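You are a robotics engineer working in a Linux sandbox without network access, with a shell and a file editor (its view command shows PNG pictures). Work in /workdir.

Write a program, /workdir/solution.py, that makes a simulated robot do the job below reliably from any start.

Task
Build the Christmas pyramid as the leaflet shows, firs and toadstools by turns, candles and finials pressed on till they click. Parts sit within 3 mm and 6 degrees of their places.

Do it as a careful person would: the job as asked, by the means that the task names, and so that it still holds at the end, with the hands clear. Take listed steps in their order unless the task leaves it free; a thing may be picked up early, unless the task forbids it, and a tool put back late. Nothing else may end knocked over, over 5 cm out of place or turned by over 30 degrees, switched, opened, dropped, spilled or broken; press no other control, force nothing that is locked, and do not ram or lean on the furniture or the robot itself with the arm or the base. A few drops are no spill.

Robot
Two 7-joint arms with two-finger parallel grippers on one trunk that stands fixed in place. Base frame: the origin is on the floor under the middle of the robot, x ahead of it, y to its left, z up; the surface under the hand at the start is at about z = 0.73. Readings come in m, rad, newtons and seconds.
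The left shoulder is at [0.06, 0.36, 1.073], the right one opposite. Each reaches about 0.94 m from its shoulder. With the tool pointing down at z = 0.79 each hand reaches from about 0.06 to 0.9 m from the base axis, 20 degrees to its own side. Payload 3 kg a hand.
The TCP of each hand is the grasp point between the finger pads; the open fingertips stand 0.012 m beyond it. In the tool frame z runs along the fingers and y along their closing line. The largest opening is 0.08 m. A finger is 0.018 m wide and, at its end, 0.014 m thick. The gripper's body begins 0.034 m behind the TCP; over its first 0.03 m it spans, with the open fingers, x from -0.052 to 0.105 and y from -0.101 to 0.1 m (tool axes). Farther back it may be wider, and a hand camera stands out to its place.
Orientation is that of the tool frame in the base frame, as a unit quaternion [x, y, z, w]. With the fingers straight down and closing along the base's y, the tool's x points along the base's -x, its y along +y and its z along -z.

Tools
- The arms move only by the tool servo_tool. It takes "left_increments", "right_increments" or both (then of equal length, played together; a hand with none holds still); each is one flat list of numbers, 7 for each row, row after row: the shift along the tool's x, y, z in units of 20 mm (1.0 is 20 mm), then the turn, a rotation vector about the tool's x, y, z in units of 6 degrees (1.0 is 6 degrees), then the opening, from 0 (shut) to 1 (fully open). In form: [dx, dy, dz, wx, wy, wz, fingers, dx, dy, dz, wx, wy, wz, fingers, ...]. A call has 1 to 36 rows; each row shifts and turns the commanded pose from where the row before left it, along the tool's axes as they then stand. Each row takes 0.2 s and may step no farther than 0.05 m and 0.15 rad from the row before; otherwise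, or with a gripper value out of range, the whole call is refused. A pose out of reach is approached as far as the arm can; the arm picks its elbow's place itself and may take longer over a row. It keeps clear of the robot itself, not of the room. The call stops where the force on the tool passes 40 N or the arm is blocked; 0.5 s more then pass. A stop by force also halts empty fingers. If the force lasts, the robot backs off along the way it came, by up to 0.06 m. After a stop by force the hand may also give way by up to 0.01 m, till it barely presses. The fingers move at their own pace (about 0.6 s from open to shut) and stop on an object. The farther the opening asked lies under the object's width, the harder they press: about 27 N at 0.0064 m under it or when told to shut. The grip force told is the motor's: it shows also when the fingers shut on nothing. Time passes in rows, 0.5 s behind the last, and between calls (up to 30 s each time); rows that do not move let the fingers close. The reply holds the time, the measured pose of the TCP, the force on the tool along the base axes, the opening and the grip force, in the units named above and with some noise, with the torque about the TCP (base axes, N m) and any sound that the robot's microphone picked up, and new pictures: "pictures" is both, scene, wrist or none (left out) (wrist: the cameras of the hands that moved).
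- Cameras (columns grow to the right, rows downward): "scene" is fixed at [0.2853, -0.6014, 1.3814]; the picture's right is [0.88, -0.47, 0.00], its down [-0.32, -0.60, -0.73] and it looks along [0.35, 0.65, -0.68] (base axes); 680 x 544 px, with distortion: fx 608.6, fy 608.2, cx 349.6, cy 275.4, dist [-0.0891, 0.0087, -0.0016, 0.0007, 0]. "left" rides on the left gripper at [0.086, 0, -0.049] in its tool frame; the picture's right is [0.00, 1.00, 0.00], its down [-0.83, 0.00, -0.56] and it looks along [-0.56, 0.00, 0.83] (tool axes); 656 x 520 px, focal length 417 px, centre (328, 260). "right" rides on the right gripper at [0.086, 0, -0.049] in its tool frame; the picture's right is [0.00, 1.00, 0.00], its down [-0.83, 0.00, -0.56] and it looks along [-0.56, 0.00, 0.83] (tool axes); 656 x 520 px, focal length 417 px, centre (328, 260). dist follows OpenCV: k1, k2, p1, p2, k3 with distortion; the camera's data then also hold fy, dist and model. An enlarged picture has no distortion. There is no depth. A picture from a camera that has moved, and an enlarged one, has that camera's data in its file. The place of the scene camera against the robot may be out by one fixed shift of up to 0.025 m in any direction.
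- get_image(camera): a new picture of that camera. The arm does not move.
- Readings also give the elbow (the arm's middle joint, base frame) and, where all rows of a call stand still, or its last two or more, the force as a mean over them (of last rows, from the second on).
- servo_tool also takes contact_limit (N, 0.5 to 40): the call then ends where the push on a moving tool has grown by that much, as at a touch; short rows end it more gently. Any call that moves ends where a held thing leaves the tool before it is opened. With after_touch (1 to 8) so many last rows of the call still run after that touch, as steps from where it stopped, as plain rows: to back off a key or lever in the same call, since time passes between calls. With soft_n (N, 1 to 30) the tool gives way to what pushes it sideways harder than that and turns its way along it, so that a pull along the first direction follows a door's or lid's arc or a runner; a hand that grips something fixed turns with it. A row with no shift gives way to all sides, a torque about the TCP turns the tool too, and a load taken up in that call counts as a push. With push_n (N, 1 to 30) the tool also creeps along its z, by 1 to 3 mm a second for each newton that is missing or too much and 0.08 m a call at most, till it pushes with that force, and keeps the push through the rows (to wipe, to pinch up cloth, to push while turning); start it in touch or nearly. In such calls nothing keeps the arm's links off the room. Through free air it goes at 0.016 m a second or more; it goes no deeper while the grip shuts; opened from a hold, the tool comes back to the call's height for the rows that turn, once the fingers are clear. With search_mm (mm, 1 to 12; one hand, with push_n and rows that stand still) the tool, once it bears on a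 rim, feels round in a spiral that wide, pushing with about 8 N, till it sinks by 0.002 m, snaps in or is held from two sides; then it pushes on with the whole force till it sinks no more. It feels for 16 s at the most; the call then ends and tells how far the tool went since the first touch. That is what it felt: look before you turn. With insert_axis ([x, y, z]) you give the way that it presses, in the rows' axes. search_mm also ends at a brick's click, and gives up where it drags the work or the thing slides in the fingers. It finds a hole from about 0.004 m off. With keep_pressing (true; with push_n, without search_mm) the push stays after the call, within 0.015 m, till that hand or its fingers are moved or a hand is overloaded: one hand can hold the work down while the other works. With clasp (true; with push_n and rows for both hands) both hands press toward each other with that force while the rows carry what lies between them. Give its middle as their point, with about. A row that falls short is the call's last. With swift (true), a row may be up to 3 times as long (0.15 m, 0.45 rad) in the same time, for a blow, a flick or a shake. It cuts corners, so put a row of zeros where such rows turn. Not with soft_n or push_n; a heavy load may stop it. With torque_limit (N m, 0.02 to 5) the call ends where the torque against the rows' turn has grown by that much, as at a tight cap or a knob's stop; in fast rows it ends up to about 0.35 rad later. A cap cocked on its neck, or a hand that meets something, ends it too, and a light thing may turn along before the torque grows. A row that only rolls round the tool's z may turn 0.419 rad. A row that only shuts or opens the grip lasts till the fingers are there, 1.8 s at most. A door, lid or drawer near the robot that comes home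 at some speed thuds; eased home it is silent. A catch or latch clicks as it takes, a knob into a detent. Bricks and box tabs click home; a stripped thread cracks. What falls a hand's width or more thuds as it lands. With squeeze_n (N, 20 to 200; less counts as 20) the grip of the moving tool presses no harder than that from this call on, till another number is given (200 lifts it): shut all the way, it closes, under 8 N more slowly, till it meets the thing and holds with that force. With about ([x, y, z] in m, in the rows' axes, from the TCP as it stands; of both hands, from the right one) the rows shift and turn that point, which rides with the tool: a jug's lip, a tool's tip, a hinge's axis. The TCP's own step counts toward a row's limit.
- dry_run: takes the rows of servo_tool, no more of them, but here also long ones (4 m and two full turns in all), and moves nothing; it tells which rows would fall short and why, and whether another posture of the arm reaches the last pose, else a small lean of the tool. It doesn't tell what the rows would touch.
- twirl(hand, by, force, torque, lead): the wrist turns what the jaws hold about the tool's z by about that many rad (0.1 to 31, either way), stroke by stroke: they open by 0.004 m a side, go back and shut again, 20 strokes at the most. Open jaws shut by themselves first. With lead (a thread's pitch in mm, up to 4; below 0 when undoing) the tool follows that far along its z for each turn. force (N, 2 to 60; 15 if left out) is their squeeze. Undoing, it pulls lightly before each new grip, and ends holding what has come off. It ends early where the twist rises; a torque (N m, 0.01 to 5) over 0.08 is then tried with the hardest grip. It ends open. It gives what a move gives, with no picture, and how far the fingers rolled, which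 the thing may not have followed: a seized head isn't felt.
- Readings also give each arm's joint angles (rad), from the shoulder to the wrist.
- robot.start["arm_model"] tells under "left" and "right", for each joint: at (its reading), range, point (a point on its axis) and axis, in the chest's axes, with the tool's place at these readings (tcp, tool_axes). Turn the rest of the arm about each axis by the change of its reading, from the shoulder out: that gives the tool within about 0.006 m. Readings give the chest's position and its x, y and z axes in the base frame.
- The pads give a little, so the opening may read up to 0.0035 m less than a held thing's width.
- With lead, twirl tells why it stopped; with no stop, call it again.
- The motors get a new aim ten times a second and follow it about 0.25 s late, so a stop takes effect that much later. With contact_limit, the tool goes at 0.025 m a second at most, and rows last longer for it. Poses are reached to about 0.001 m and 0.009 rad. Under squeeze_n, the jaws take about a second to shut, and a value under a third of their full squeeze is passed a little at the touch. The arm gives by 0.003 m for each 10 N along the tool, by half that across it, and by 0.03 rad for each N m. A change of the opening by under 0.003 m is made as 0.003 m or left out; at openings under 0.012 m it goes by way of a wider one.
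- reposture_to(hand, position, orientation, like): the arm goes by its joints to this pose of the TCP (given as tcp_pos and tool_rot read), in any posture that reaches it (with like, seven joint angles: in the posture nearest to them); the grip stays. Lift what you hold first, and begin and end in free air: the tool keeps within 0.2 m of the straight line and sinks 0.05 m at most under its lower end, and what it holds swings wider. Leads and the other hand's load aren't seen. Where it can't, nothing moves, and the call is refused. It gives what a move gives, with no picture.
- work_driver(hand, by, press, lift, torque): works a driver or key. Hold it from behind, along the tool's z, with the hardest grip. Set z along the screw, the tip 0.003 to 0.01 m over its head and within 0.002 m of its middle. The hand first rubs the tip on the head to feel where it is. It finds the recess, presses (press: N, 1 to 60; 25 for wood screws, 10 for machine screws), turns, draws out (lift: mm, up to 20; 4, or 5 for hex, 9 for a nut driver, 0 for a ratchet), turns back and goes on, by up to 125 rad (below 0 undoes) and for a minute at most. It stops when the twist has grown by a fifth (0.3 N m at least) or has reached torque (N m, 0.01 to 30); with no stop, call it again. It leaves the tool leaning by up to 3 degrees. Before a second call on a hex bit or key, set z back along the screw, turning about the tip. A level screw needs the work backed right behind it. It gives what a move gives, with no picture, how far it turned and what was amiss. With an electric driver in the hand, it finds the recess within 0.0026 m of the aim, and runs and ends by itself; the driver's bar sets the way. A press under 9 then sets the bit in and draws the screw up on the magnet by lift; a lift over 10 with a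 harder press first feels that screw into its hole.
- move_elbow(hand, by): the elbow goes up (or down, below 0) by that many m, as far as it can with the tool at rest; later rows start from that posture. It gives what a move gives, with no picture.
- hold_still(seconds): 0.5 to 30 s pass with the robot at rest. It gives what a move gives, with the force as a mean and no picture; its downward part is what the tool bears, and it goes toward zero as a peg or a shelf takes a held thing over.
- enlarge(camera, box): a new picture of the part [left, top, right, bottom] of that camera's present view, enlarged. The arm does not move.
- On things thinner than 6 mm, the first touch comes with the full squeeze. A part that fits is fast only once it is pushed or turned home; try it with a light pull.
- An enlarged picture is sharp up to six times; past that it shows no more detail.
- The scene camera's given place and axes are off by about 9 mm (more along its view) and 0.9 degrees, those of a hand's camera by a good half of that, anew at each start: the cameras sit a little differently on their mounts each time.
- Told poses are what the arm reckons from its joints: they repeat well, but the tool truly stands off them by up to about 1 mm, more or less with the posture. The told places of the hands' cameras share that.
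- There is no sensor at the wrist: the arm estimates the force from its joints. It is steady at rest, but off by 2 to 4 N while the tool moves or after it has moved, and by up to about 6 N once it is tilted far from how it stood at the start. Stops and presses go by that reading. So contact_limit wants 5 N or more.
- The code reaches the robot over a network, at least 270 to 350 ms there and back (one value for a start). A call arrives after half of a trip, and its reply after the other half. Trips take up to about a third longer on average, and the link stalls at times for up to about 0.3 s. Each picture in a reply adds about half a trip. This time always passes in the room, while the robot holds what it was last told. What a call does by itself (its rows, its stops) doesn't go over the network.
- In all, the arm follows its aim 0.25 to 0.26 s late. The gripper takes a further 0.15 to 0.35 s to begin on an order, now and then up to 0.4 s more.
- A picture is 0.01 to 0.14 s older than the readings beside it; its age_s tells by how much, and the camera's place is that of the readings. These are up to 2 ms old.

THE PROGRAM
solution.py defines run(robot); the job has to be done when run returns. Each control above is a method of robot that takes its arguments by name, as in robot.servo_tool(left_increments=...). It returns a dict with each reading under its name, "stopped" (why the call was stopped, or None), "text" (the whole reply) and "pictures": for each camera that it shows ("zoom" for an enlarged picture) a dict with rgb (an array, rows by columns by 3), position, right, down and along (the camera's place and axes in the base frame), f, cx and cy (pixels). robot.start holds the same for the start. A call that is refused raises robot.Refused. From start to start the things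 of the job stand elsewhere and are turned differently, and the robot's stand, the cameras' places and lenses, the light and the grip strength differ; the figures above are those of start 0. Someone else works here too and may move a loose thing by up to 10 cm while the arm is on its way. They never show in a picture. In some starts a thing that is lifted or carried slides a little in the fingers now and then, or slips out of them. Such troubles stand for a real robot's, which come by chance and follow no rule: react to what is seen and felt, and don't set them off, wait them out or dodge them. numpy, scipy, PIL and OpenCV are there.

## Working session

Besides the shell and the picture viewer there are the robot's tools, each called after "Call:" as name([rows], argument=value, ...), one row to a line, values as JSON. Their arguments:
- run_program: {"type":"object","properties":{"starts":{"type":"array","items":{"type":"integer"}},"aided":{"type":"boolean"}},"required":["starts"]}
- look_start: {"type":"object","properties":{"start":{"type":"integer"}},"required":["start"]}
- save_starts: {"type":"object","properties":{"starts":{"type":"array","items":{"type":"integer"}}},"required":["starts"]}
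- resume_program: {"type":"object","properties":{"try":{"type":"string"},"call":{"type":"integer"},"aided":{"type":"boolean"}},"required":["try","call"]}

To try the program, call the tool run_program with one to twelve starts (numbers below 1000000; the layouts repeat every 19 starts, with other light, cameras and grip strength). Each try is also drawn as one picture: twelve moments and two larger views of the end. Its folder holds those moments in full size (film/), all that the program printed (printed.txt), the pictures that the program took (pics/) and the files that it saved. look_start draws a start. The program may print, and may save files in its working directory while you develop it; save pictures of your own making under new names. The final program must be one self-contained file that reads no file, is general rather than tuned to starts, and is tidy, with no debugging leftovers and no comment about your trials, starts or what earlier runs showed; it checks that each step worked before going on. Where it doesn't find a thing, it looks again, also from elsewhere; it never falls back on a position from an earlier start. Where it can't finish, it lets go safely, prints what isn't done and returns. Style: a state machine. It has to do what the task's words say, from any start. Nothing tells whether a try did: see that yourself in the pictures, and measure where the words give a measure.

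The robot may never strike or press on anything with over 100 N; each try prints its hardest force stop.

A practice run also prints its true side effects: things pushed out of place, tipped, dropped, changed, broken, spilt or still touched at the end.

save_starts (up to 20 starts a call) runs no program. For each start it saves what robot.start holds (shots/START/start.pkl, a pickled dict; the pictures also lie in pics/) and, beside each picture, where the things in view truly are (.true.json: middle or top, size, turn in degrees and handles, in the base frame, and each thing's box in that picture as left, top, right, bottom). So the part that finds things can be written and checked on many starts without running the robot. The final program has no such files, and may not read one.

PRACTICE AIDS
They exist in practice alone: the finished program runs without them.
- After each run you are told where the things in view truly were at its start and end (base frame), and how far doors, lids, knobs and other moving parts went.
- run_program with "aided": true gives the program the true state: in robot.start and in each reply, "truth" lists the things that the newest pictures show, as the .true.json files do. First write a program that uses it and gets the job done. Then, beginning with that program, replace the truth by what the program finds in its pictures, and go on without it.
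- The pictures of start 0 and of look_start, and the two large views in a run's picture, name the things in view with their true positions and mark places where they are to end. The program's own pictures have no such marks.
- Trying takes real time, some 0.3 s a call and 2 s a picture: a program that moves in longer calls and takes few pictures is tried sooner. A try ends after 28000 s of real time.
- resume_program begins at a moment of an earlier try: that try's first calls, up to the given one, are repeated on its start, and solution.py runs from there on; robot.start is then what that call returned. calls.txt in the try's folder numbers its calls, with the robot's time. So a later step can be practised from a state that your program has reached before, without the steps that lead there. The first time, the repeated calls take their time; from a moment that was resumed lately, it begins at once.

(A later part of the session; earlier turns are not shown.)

```bash
cd /workdir && cat src/c_fit.py && sed -n 262,305p src/d_find.py
```

```text
# ------------------------------------------------------------------ seeing

LENS = pose((0.086, 0.0, -0.0491), unit([[0, 1, 0], [-0.82696, 0, -0.56228], [-0.56228, 0, 0.82696]]).T)
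TABLE_HUE = np.array([-0.055, -0.195])
HUES = {RED: ((0.85, 0.05), (1.6, -0.05), 0.2), GREEN: ((-0.38, -0.22), (-0.72, -0.55), 0.12),
        WOOD: ((0.29, -0.16), (0.43, -0.42), 0.055), BROWN: ((0.31, 0.01), (0.52, -0.26), 0.05),
        WHITE: ((0.13, 0.09), (0.17, 0.05), 0.05), BOARD: ((0.01, 0.31), (0.05, 0.25), 0.055),
        TABLE: ((-0.01, -0.01), (0.0, 0.01), 0.05)}
OPPONENT = np.array([[1, 1, 1], [3, -3, 0], [1.5, 1.5, -3]], np.float32) / 3


class View:
    """A picture of a hand's camera. mount is how the camera really sits against its told place."""

    def __init__(self, picture, opening, mount=np.eye(4), cast=None, bias=np.zeros(3)):
        self.picture, self.rgb, self.opening = picture, np.asarray(picture["rgb"]), opening
        axes = np.column_stack([picture["right"], picture["down"], picture["along"]])
        self.told = pose(picture["position"] + bias, Rotation.from_matrix(axes).as_matrix())
        self.tool = self.told @ inverse(LENS)
        self.pose = self.told @ mount
        self.f = picture["f"]
        self.centre = np.array([picture["cx"], picture["cy"]]) - 0.5
        self.size = np.array(self.rgb.shape[1::-1])
        self.image = cv2.GaussianBlur(self.rgb.astype(np.float32) @ OPPONENT.T, (0, 0), 0.8)
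        self.maps, self.shadows = {}, {}
        self.fingers = Body(finger_shape(round(opening / MM)), self.tool)
        self.screens = [self.fingers]
        logs = np.log(cv2.GaussianBlur(self.rgb.astype(np.float32), (0, 0), 1) + 4)
        self.hues = logs[..., ::2] - logs[..., 1:2]
        self.cast = self.table_hue() if cast is None else cast

    def table_hue(self):
        """The hue of the green table top in this camera and light: the logs of red and of blue over green."""
        hues, hue = self.hues[::4, ::4].reshape(-1, 2), TABLE_HUE
        for spread in (0.08, 0.06, 0.05, 0.04, 0.03, 0.03):
            hue = np.average(hues, 0, np.exp(-0.5 * (norm(hues - hue) / spread) ** 2) + 1e-9)
        return hue

    def colours(self):
        """For each pixel, how likely each of the colours is."""
        hues, odds = self.hues - self.cast.astype(np.float32), np.full(self.hues.shape[:2] + (8,), 0.08, np.float32)
        for colour, (a, b, spread) in HUES.items():
            off, way = hues - np.float32(a), np.float32(b) - np.float32(a)
            off -= np.clip(off @ way / (way @ way), 0, 1)[..., None] * way
            odds[..., colour] = np.exp(-0.5 * (off[..., 0] ** 2 + off[..., 1] ** 2) / spread ** 2)
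        return odds / odds.sum(2, keepdims=True)

    def uncovered(self, bodies):
        """1 for the pixels in which neither the hand nor any of the bodies show, else 0."""
        mask = np.ones(self.rgb.shape[:2], np.uint8)
        for body in [*self.screens, *bodies]:
            key = body.shape, body.pose.tobytes(), self.pose.tobytes()
            if key not in self.shadows:
                pieces = [apply(body.pose, piece) for piece in body.shape.pieces]
                pieces = [points[(points - self.eye) @ self.pose[:3, 2] > 0.01] for points in pieces]
                self.shadows[key] = [cv2.convexHull(np.round(self.project(points)).astype(np.int32))
                                     for points in pieces if len(points) > 2]
            for hull in self.shadows[key]:
                cv2.fillConvexPoly(mask, hull, 0)
        return cv2.erode(mask, np.ones((3, 3), np.uint8))

    def lookup(self, image, points, *channels):
        """The image's values where the points show; 0 for those outside of it."""
        pixels = self.project(points)
        x, y = np.moveaxis(np.clip(pixels + 0.5, 0, self.size - 1).astype(np.int32), -1, 0)
        return image[(y, x, *channels)] * self.inside(pixels, 0)

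    @property
    def eye(self):
        return self.pose[:3, 3]

    def project(self, points):
        d = (points - self.eye) @ self.pose[:3, :3]
        return self.f * d[..., :2] / np.maximum(d[..., 2:], 1e-3) + self.centre

    def inside(self, pixels, border=3):
        return np.all((pixels > border) & (pixels < self.size - 1 - border), axis=-1)

    def rays(self, pixels):
        d = (np.asarray(pixels, float) - self.centre) / self.f
        return np.concatenate([d, np.ones_like(d[..., :1])], -1) @ self.pose[:3, :3].T

    def on_level(self, pixels, z):
        d = self.rays(pixels)
        return self.eye + d * (z - self.eye[2]) / np.minimum(d[..., 2:], -1e-3)

    @staticmethod
    def read(image, pixels):
        flat = pixels.reshape(-1, 2).astype(np.float32)
        padded = np.vstack([flat, np.zeros((-len(flat) % 256 or 256, 2), np.float32)]).reshape(-1, 256, 2)
        out = cv2.remap(image, padded, None, cv2.INTER_LINEAR, borderMode=cv2.BORDER_REPLICATE)
        return out.reshape(-1, *image.shape[2:])[:len(flat)].reshape(pixels.shape[:-1] + image.shape[2:])

    def grain(self, blur):
        """Direction and strength of the edges at every pixel, as a doubled angle."""
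        if blur not in self.maps:
            level = cv2.blur(self.image[..., 0], (5, 5))[..., None] + 20
            gx = cv2.Sobel(self.image, cv2.CV_32F, 1, 0, scale=1 / 8) / level
            gy = cv2.Sobel(self.image, cv2.CV_32F, 0, 1, scale=1 / 8) / level
            xx, yy, xy = (gx * gx).sum(2), (gy * gy).sum(2), (gx * gy).sum(2)
            doubled = np.dstack([xx - yy, 2 * xy]) / (xx + yy + 0.035 ** 2)[..., None]
            self.maps[blur] = cv2.GaussianBlur(doubled, (0, 0), blur)
        return self.maps[blur]

    def profiles(self, pixels, normals, reach):
        """Along each normal: the places of the edges and how much each is worth."""
        steps = np.arange(-reach - 2, reach + 3, dtype=float)
        line = pixels[:, None] + normals[:, None] * steps[:, None]
        side = normals[:, None, ::-1] * (1, -1)
        values = sum(self.read(self.image, line + side * k) for k in (-1.5, 0, 1.5)) / 3
        slope = norm(values[:, 2:] - values[:, :-2]) / 2
        left, mid, right = slope[:, :-2], slope[:, 1:-1], slope[:, 2:]
        strength = mid / (values[:, 2:-2, 0] + 20)
        worth = ((mid > left) & (mid >= right)) * strength ** 2 / (strength ** 2 + 0.025 ** 2)
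        worth *= 0.5 + 0.5 * np.minimum(1, strength / 0.12)
        return steps[2:-2] + np.clip((right - left) / np.maximum(4 * mid - 2 * left - 2 * right, 1e-6), -1, 1), worth


class Body:
    """A shape at a pose."""

    def __init__(self, shape, at):
        self.shape, self.pose = shape, np.array(at, float)

    def hides(self, points, eye):
        back = inverse(self.pose)
        points, eye = apply(back, points), apply(back, eye)
        middle, radius = self.shape.ball
        d = eye - points
        share = np.clip(np.sum((middle - points) * d, 1) / np.sum(d * d, 1), 0, 1)
        near = norm(points + d * share[:, None] - middle) < radius
        hidden = np.zeros(len(points), bool)
        if near.any():
            hidden[near] = self.shape.hides(points[near], eye)
        return hidden


def unhidden(points, eye, bodies):
    seen = np.ones(len(points), bool)
    for body in bodies:
        if seen.any():
            seen[seen] = ~body.hides(points[seen], eye)
    return seen


def visible_edges(body, view, others, most=400):
    """The body's edge points that the view shows: in its own frame, with their normals in the picture."""
    local, tangents, outs, rims = body.shape.edges(apply(inverse(body.pose), view.eye))
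    points = apply(body.pose, local)
    pixels = view.project(points)
    keep = np.flatnonzero(view.inside(pixels))
    keep = keep[::max(1, len(keep) // (2 * most))]
    lifted = points[keep] + outs[keep] @ body.pose[:3, :3].T * 0.15 * MM
    screens = [body] + [b for b in others if b is not body] + view.screens * (not body.shape.see_through)
    keep = keep[unhidden(lifted, view.eye, screens)]
    along = view.project(points[keep] + tangents[keep] @ body.pose[:3, :3].T * 0.1 * MM) - pixels[keep]
    length = np.cumsum(norm(along) / 0.1 * 0.8)
    if len(keep):
        pick = np.diff(np.r_[-1, length // max(2.5, length[-1] / most)]) > 0
        keep, along = keep[pick], along[pick]
    return local[keep], unit(along[:, ::-1] * (1, -1)), rims[keep]


def edge_scores(body, views, poses, others=(), blur=1.5):
    """How well the pictures' edges agree with each of the poses, which lie near the body's."""
    total, count = np.zeros(len(poses)), 0
    for view in views:
        local, n, _ = visible_edges(body, view, others, most=150)
        if len(local):
            pixels = view.project(local @ np.swapaxes(poses[:, :3, :3], 1, 2) + poses[:, None, :3, 3])
            doubled = np.column_stack([n[:, 0] ** 2 - n[:, 1] ** 2, 2 * n[:, 0] * n[:, 1]])
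            total += np.sum(np.sum(view.read(view.grain(blur), pixels) * doubled, 2) * view.inside(pixels, 0), 1)
            count += len(local)
    return total / max(count, 1)


class Play:
    """How far a pose may be off: shifts (mm) and turns (degrees) along a frame's axes, about its origin."""

    def __init__(self, frame, shifts, turns):
        self.pivot = frame[:3, 3].copy()
        self.basis = np.zeros((6, 6))
        self.basis[:3, :3] = frame[:3, :3] * np.multiply(shifts, MM)
        self.basis[3:, 3:] = frame[:3, :3] * np.multiply(turns, DEG)

    def motion(self, amounts):
        twist = self.basis @ amounts
        rot = turn(twist[3:])
        return pose(self.pivot - rot @ self.pivot + twist[:3], rot)

    def effect(self, points, gradients):
        return np.hstack([gradients, np.cross(points - self.pivot, gradients)]) @ self.basis


class Fit:
    """Moves bodies and views, each within its play, till the bodies' edges lie on those in the pictures.

    plays pairs a list of bodies or views that move as one with their Play. A play of views with
    local set acts in each camera's own frame: that is the camera's seat on its mount.
    """

    def __init__(self, pairs, plays, others=(), reach=4 * MM, local=None):
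        self.pairs, self.plays, self.local = pairs, plays, local
        self.amounts = np.zeros((len(plays), 6))
        self.first = {item: item.pose for items, _ in plays for item in items}
        self.others = list(dict.fromkeys(list(others) + [body for body, _ in pairs]))
        self.support, self.counts = {}, {}
        for share in (1, 0.35, 0):
            self.descend([self.observe(body, view, reach * share) for body, view in pairs])

    def observe(self, body, view, reach):
        local, normals, _ = visible_edges(body, view, self.others)
        points = apply(body.pose, local)
        self.counts[body, view], self.support[body, view] = len(local), 0.0
        if len(local) < 4:
            return None
        pixels = view.project(points)
        width = int(np.clip(reach * view.f / np.median(norm(points - view.eye)), 4, 40))
        return (body, view, local, normals, pixels, width) + view.profiles(pixels, normals, width)

    def descend(self, found):
        for share in (1, 0.7, 0.5, 0.35, 0.25, 0.18):
            matrix, vector = np.eye(self.amounts.size), -self.amounts.ravel()
            for body, view, local, normals, first, width, places, worth in filter(None, found):
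                points = apply(body.pose, local)
                pixels = view.project(points)
                miss = places - np.sum((pixels - first) * normals, 1)[:, None]
                spread = max(0.9, width * share / 2)
                odds = worth * np.exp(-0.5 * (miss / spread) ** 2)
                mass = odds.sum(1)
                weight = mass / (mass + 0.15)
                self.support[body, view] = float(np.mean(np.max((np.abs(miss) < 1.3) * worth, 1) > 0.15))
                depth = (points - view.eye) @ view.pose[:3, 2]
                lean = -np.sum(normals * (pixels - view.centre), 1)
                gradients = np.column_stack([normals * view.f, lean]) / depth[:, None] @ view.pose[:3, :3].T
                rows = np.hstack([self.effect(k, body, view, points, gradients) for k in range(len(self.plays))])
                weight *= min(1.0, 60 / len(local)) / (0.3 + 0.2 * spread) ** 2
                matrix += rows.T @ (rows * weight[:, None])
                vector += rows.T @ (weight * np.sum(odds * miss, 1) / (mass + 1e-9))
            self.covariance = np.linalg.inv(matrix)
            self.amounts += (self.covariance @ vector).reshape(-1, 6)
            self.place()

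    def effect(self, k, body, view, points, gradients):
        items, play = self.plays[k]
        if (body in items) == (view in items):
            return np.zeros((len(points), 6))
        if body in items:
            return play.effect(points, gradients)
        if play is self.local:
            return -play.effect(apply(inverse(view.pose), points), gradients @ view.pose[:3, :3])
        return -play.effect(points, gradients)

    def place(self):
        for item, first in self.first.items():
            item.pose = first
        for (items, play), amounts in zip(self.plays, self.amounts):
            motion = play.motion(amounts)
            for item in items:
                item.pose = item.pose @ motion if play is self.local else motion @ item.pose

    def quality(self, *bodies):
        """The share of the bodies' edge points that have an edge of a picture on them."""
        keys = [key for key in self.counts if key[0] in bodies]
        return sum(self.support[k] * self.counts[k] for k in keys) / (sum(self.counts[k] for k in keys) + 6)


@functools.lru_cache(maxsize=None)
def finger_shape(opening):
    """The fingers in the tool's frame, with the edges of their pads that the hand's camera sees."""
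    shape, front = Shape(), (1, 0, 0)
    for side in (-1, 1):
        def at(y):
            return side * (opening / 2 + y)

        shape.line((8.75, at(1), -6), (8.75, at(8), -6), front, -UP)
        shape.line((-8.75, at(1), -5.9), (-8.75, at(7.5), -5.9), (-1, 0, 0), -UP)
        shape.line((8.75, at(8.54), -5), (8.75, at(8.54), 7), front, front)
        shape.line((8.75, at(13.4), -5), (8.75, at(13.3), 7), front, (0, side, 0))
        shape.line((7, at(2), 10.28), (7, at(12), 10.28), front, UP)
        for outline in ([(0, -6), (13.8, -6), (13.8, 10), (0, 10)], [(14, -34), (28, -34), (15, -6), (7, -6)]):
            shape.prism([(at(y), z) for y, z in outline][::side], -8.75, 8.75,
                        frame=pose(rot=np.eye(3)[[2, 0, 1]]), edged=False)
    return shape


def seat(views, mount):
    for view in views:
        view.pose = view.told @ mount
    return mount


def seat_by_fingers(views):
    """Finds roughly how one camera sits on its mount, from the dark pads and bright backs of the fingers."""
    pairs = [(Body(view.fingers.shape.bare(), view.tool), view) for view in views]
    steps, scores, results = np.mgrid[-12:13, -12:13, -24:25:2].reshape(3, -1).T * MM, 0, []
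    seat(views, np.eye(4))
    for pad, view in pairs:
        poses = shifted(np.tile(pad.pose, (len(steps), 1, 1)), -steps @ view.told[:3, :3].T)
        scores += edge_scores(pad, [view], poses, blur=2)
        light = np.log(view.image[..., 0] + 8)
        for side in (-1, 1):
            probes = [(8.75, side * (view.opening / 2 / MM + y), z, 0) for y in (4, 7.3, 9.8, 12.2) for z in (-4.5, 1, 7)]
            values = view.read(light, view.project(carried(poses, np.array(probes) * MM)[..., :3]))
            scores += 0.375 * np.clip(values[:, 6:].min(1) - values[:, :6].max(1), 0, 0.4)
    for step in steps[np.argsort(-scores)[:3]]:
        seat(views, pose(step))
        sliding = Play(np.eye(4), 5, 0.3)
        fit = Fit(pairs, [(views, sliding)], local=sliding, reach=1.5 * MM)
        results.append((fit.quality(*dict(pairs)), inverse(views[0].told) @ views[0].pose))
    seat(views, max(results, key=lambda result: result[0])[1])


def seat_by_foot(views, foot):
    """Finds exactly how the camera sits, from the fingers and the foot; gives that and how well they fit."""
    pads = {view: Body(view.fingers.shape.bare(), view.tool) for view in views}
    rough, grasp_point, results = inverse(views[0].told) @ views[0].pose, inverse(LENS)[:3, 3], []
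    for lean in [np.zeros(3)] + [0.9 * DEG * heading(k * math.pi / 3) for k in range(6)]:
        first = seat(views, pose(grasp_point, turn(lean)) @ pose(-grasp_point) @ rough)
        for view, pad in pads.items():
            pad.pose = view.tool
        trial, seating = Body(foot.shape, levelled(foot.pose)), Play(np.eye(4), 4, 0.6)
        plays = [(views, seating), ([trial], Play(trial.pose, (6, 6, 1), (0.05, 0.05, 4)))]
        plays += [([view, pad], Play(view.tool, 0.5, 0.06)) for view, pad in pads.items()]
        fit = Fit([(body, view) for view in views for body in (pads[view], trial)], plays, local=seating, reach=6 * MM)
        quality = min(fit.quality(trial), np.mean([fit.quality(pad) for pad in pads.values()]) + 0.05)
        results.append((quality, first @ seating.motion(fit.amounts[0]), trial.pose))
        if quality > 0.82:
            break
    quality, mount, foot.pose = max(results, key=lambda result: result[0])
    return seat(views, mount), quality
                break
        best = max(found, key=lambda item: item.score, default=None)
        return best if best and best.score > least else None


def refit(thing, view, others, poses, play):
    """Fits a thing that is most likely at its pose, but may be at one of the other poses; gives the quality."""
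    if thing.kind.period:
        poses = np.vstack([poses, thing.pose @ spun(np.arange(-45, 46, 3) * DEG)])
    scores = edge_scores(thing, [view], poses, others, blur=2)
    ends = poses[:, :3, :3] @ (thing.shape.corners[[0, -1]]).T + poses[:, :3, 3:]
    starts, tried = [thing.pose], []
    for _ in range(2):
        best = np.argmax(scores)
        starts.append(poses[best])
        scores[np.abs(ends - ends[best]).max((1, 2)) < 4 * MM] = -1
    for bonus, thing.pose in zip((0.04, 0, 0), starts):
        quality = Fit([(thing, view)], [([thing], play)], others, 2.5 * MM).quality(thing)
        tipped = min(angle_between(starts[0][:3, 2], thing.pose[:3, 2]), 5 * DEG)
        tried.append((quality + bonus - 0.8 * tipped, quality, thing.pose))
    _, quality, thing.pose = max(tried, key=lambda item: item[0])
    return quality


def nudged(grid):
    """Poses for a grid of shifts (mm) and turns (degrees), with an axis for each of the six."""
    rows = grid.reshape(6, -1).T
    poses = np.tile(np.eye(4), (len(rows), 1, 1))
    poses[:, :3, :3], poses[:, :3, 3] = turn(rows[:, 3:] * DEG), rows[:, :3] * MM
    return poses


def refit_held(thing, view, others):
    """Fits a thing that may have slid, swung or rolled between the fingers; gives the quality."""
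    swings = nudged(np.mgrid[-12:13:2, :1, -12:13:2, :1, -20:21:4, :1])
    rolls = nudged(np.mgrid[-4:5:2, :1, -4:5:2, -7:8:7, -8:9:4, -7:8:7])
    slides, quality = nudged(np.mgrid[:1, :1, -46:47:2, :1, :1, :1]), 0
    for leans in ((0.7, 1, 0.7), (2, 3, 2), (2, 3, 2)):
        grasp = inverse(view.tool) @ thing.pose
        poses = view.tool @ np.vstack([swings @ grasp, rolls @ grasp, grasp @ slides])
        before, quality = quality, refit(thing, view, others, poses, Play(view.tool, (1.2, 0.4, 1.2), leans))
        if quality > 0.75 or quality < before + 0.02:
            break
    return quality
```

View /workdir/runs/025_start219/film.png

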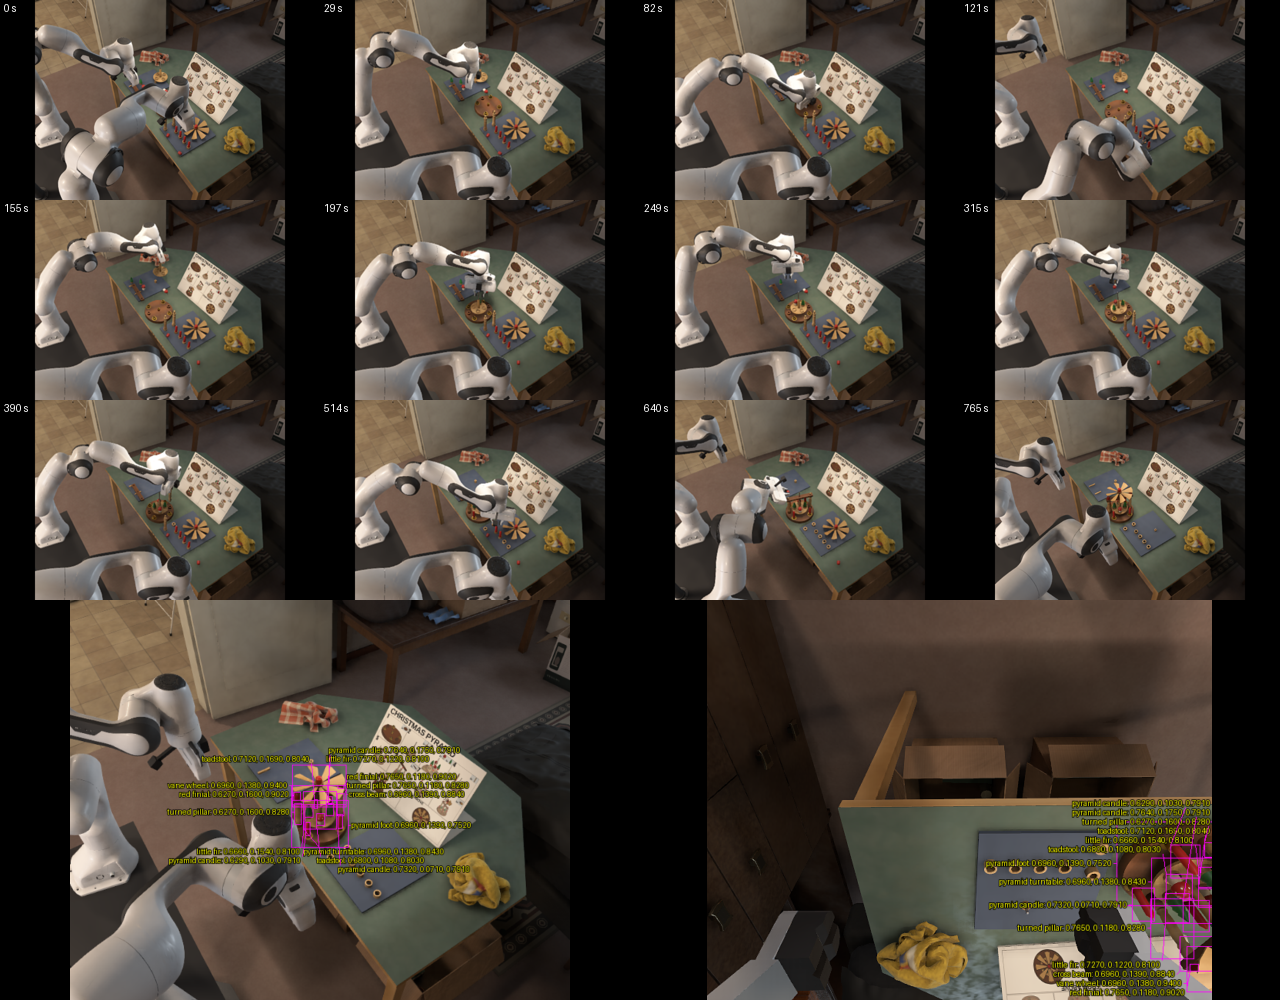

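```bash
cd /workdir && awk 'length>120{print FILENAME":"FNR": "length" "$0}' src/*.py
```

```text
src/b_parts.py:57: 121     return [(0, base), (11.8, base, WOOD), (11.8, base + 14), (bore + 0.8, base + 14), (bore, base + 13.2), (bore, base)]
src/c_fit.py:306: 122             probes = [(8.75, side * (view.opening / 2 / MM + y), z, 0) for y in (4, 7.3, 9.8, 12.2) for z in (-4.5, 1, 7)]
src/d_find.py:147: 122         """How far the views agree with the kind's colours at each pose, and how much of it they show past the screens."""
src/d_find.py:173: 122             balance += 0.55 * view.inside(view.project(ring)) - view.lookup(view.uncovered(self.known), ring) * (1 - bare)
src/d_find.py:237: 124             if kind is FINIAL and min(abs(angle_between(UP, trial.pose[:3, 2]) - tilt) for tilt, _ in kind.rests) > 8 * DEG:
src/d_find.py:242: 126         agreed, shown = self.votes(thing.pose[None], 200, self.known + [thing] if kind.plug and kind is not TURNTABLE else ())
src/d_find.py:247: 123         """The best confirmed thing that stands clear of the known ones, or None. At unlikely points it has to fit well."""
src/d_find.py:345: 122         return [thing] + [rider for other in self.built[1:] if other.slot.holder is thing for rider in self.riders(other)]
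src/d_find.py:357: 122         self.things, self.built = ([other for other in group if other not in lost] for group in (self.things, self.built))
src/d_find.py:409: 122         plays = [(self.riders(pillar), Play(pillar.pose, (0.2, 0.2, 0), (0.4, 0.4, 0))) for pillar in self.placed(PILLAR)]
src/d_find.py:410: 125         plays += [(self.riders(turntable), Play(turntable.pose, 0, (lean, lean, 5))) for turntable in self.placed(TURNTABLE)]
src/d_find.py:451: 123         """Keeps track of the rod's tip while it shows, since the beam will hide it from the hand that carries the beam."""
src/d_find.py:474: 121         """Points on which the searched kind may lie: on the ground, on the foot and the turntable, and in its places."""
src/d_find.py:540: 121             if shown > 0.6 and agreed < 0.25 * shown and (found.score < 0.5 or norm(found.heart - thing.heart) > 7 * MM):
src/e_arm.py:131: 127         squares = np.sum(sets[..., :3] ** 2, -1)[..., None] + np.sum(balls[:, :3] ** 2, 1) - 2 * sets[..., :3] @ balls[:, :3].T
src/f_plan.py:45: 122     return [grasp for grasp in found if hand_gap(grasp.tool[None], grasp.width + 2 * FINGER_ROOM, kind.balls) > -0.5 * MM]
src/f_plan.py:169: 121         return cheapest(Carry(thing, ways[grasp], goal, place) for (hand, thing), ways in picks.items() for goal in goals
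src/f_plan.py:278: 126         spots = spots[(ground.flat(spots) > 0.104) & (ground.read(ground.inland, spots) > 0.112) & (spots[:, 2] == TABLE_TOP)]
src/f_plan.py:282: 128         spot = spots[np.argmin(0.4 * left + 0.6 * right + 1.5 * np.maximum(0.04 - room, 0))] if len(spots) else foot.pose[:3, 3]
src/f_plan.py:298: 125         spots = spots[(ground.flat(spots) > min(size + 12 * MM, 0.07)) & (ground.read(ground.inland, spots) > size + 35 * MM)
src/f_plan.py:302: 130                  + 5 * np.minimum(ground.flat(spots) - size - 12 * MM, 0) - 0.25 * norm(spots[:, :2] - (0.3, thing.heart[1] / 2)))
src/f_plan.py:310: 127         changes = sorted(itertools.product((0, 1, -1, 2, -2), (0, 1, 2, 3, 4.5), (0, 1, 2, 3)), key=lambda c: sum(map(abs, c)))
src/f_plan.py:368: 129                 if edge not in open_edges and not self.passable(hand, *nodes[list(edge)], balls, points[:2], end_gaps, widening):
src/g_hand.py:72: 128         rows = [[*(step[:3, 3] / 0.02), *(rotvec(step[:3, :3]) / (6 * DEG)), min(1.0, self.jaws / WIDE_OPEN)] for step in steps]
src/h_job.py:35: 128         print("Not done: " + ", ".join(f"{n} {kind.name}" for kind, n in undone.items()) if undone else "The pyramid is built.")
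src/h_job.py:76: 121             joints = self.planner.viewpoint(hand, middle + (dx, dy * hand.side, 0), (bearing + turned) * hand.side * DEG,
src/h_job.py:117: 124                 foot = search.best(self.scene.ground.spots(search.pitch, self.middle + (0, aside, 0), 0.2), FOOT.rests, 0.4)
src/h_job.py:120: 123                     hand.mount, hand.cast, self.middle = mount, np.mean([view.cast for view in views], 0), foot.pose[:3, 3]
src/h_job.py:126: 128         tours = [(hand, self.calibrate(hand), self.middle, self.tour(hand, self.middle, TOUR[2:])) for hand in self.hands[::-1]]
src/h_job.py:166: 130         kind = held.kind if held else next((kind for k, kind in enumerate(STEPS) if STEPS[:k + 1].count(kind) > done[kind]), None)
src/h_job.py:212: 131         way.tool = pose((motion @ way.tool)[:3, 3], way.tool[:3, :3]) if thing.upright and thing.kind.turned else motion @ way.tool
src/h_job.py:362: 125         hand.glide((above, 5 * MM), (self.wanted(5 * MM), 3 * MM), (self.wanted(-1.5 * MM if slot else -0.5 * MM), 1.7 * MM),
src/h_job.py:416: 129         leans = pose(thing.pose[:3, 3]) @ nudged(np.mgrid[:1, :1, 0:15:2, -15:16:5, -15:16:5, :1]) @ pose(rot=thing.pose[:3, :3])
src/h_job.py:426: 125                 raise Trouble(f"the {thing.kind.name} is not home: {distance / MM:.1f} mm and {angle / DEG:.1f} degrees off")
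src/h_job.py:458: 135         views = self.tour(self.hand, self.scene.built[0].pose[:3, 3] + UP * 0.08, [(0, 0, bearing, 10, 0.34) for bearing in (-45, 15)])
src/h_job.py:466: 125             carry = self.planner.relay(thing, {(other, thing): self.planner.picks(other, thing) for other in self.hands}, [])
```

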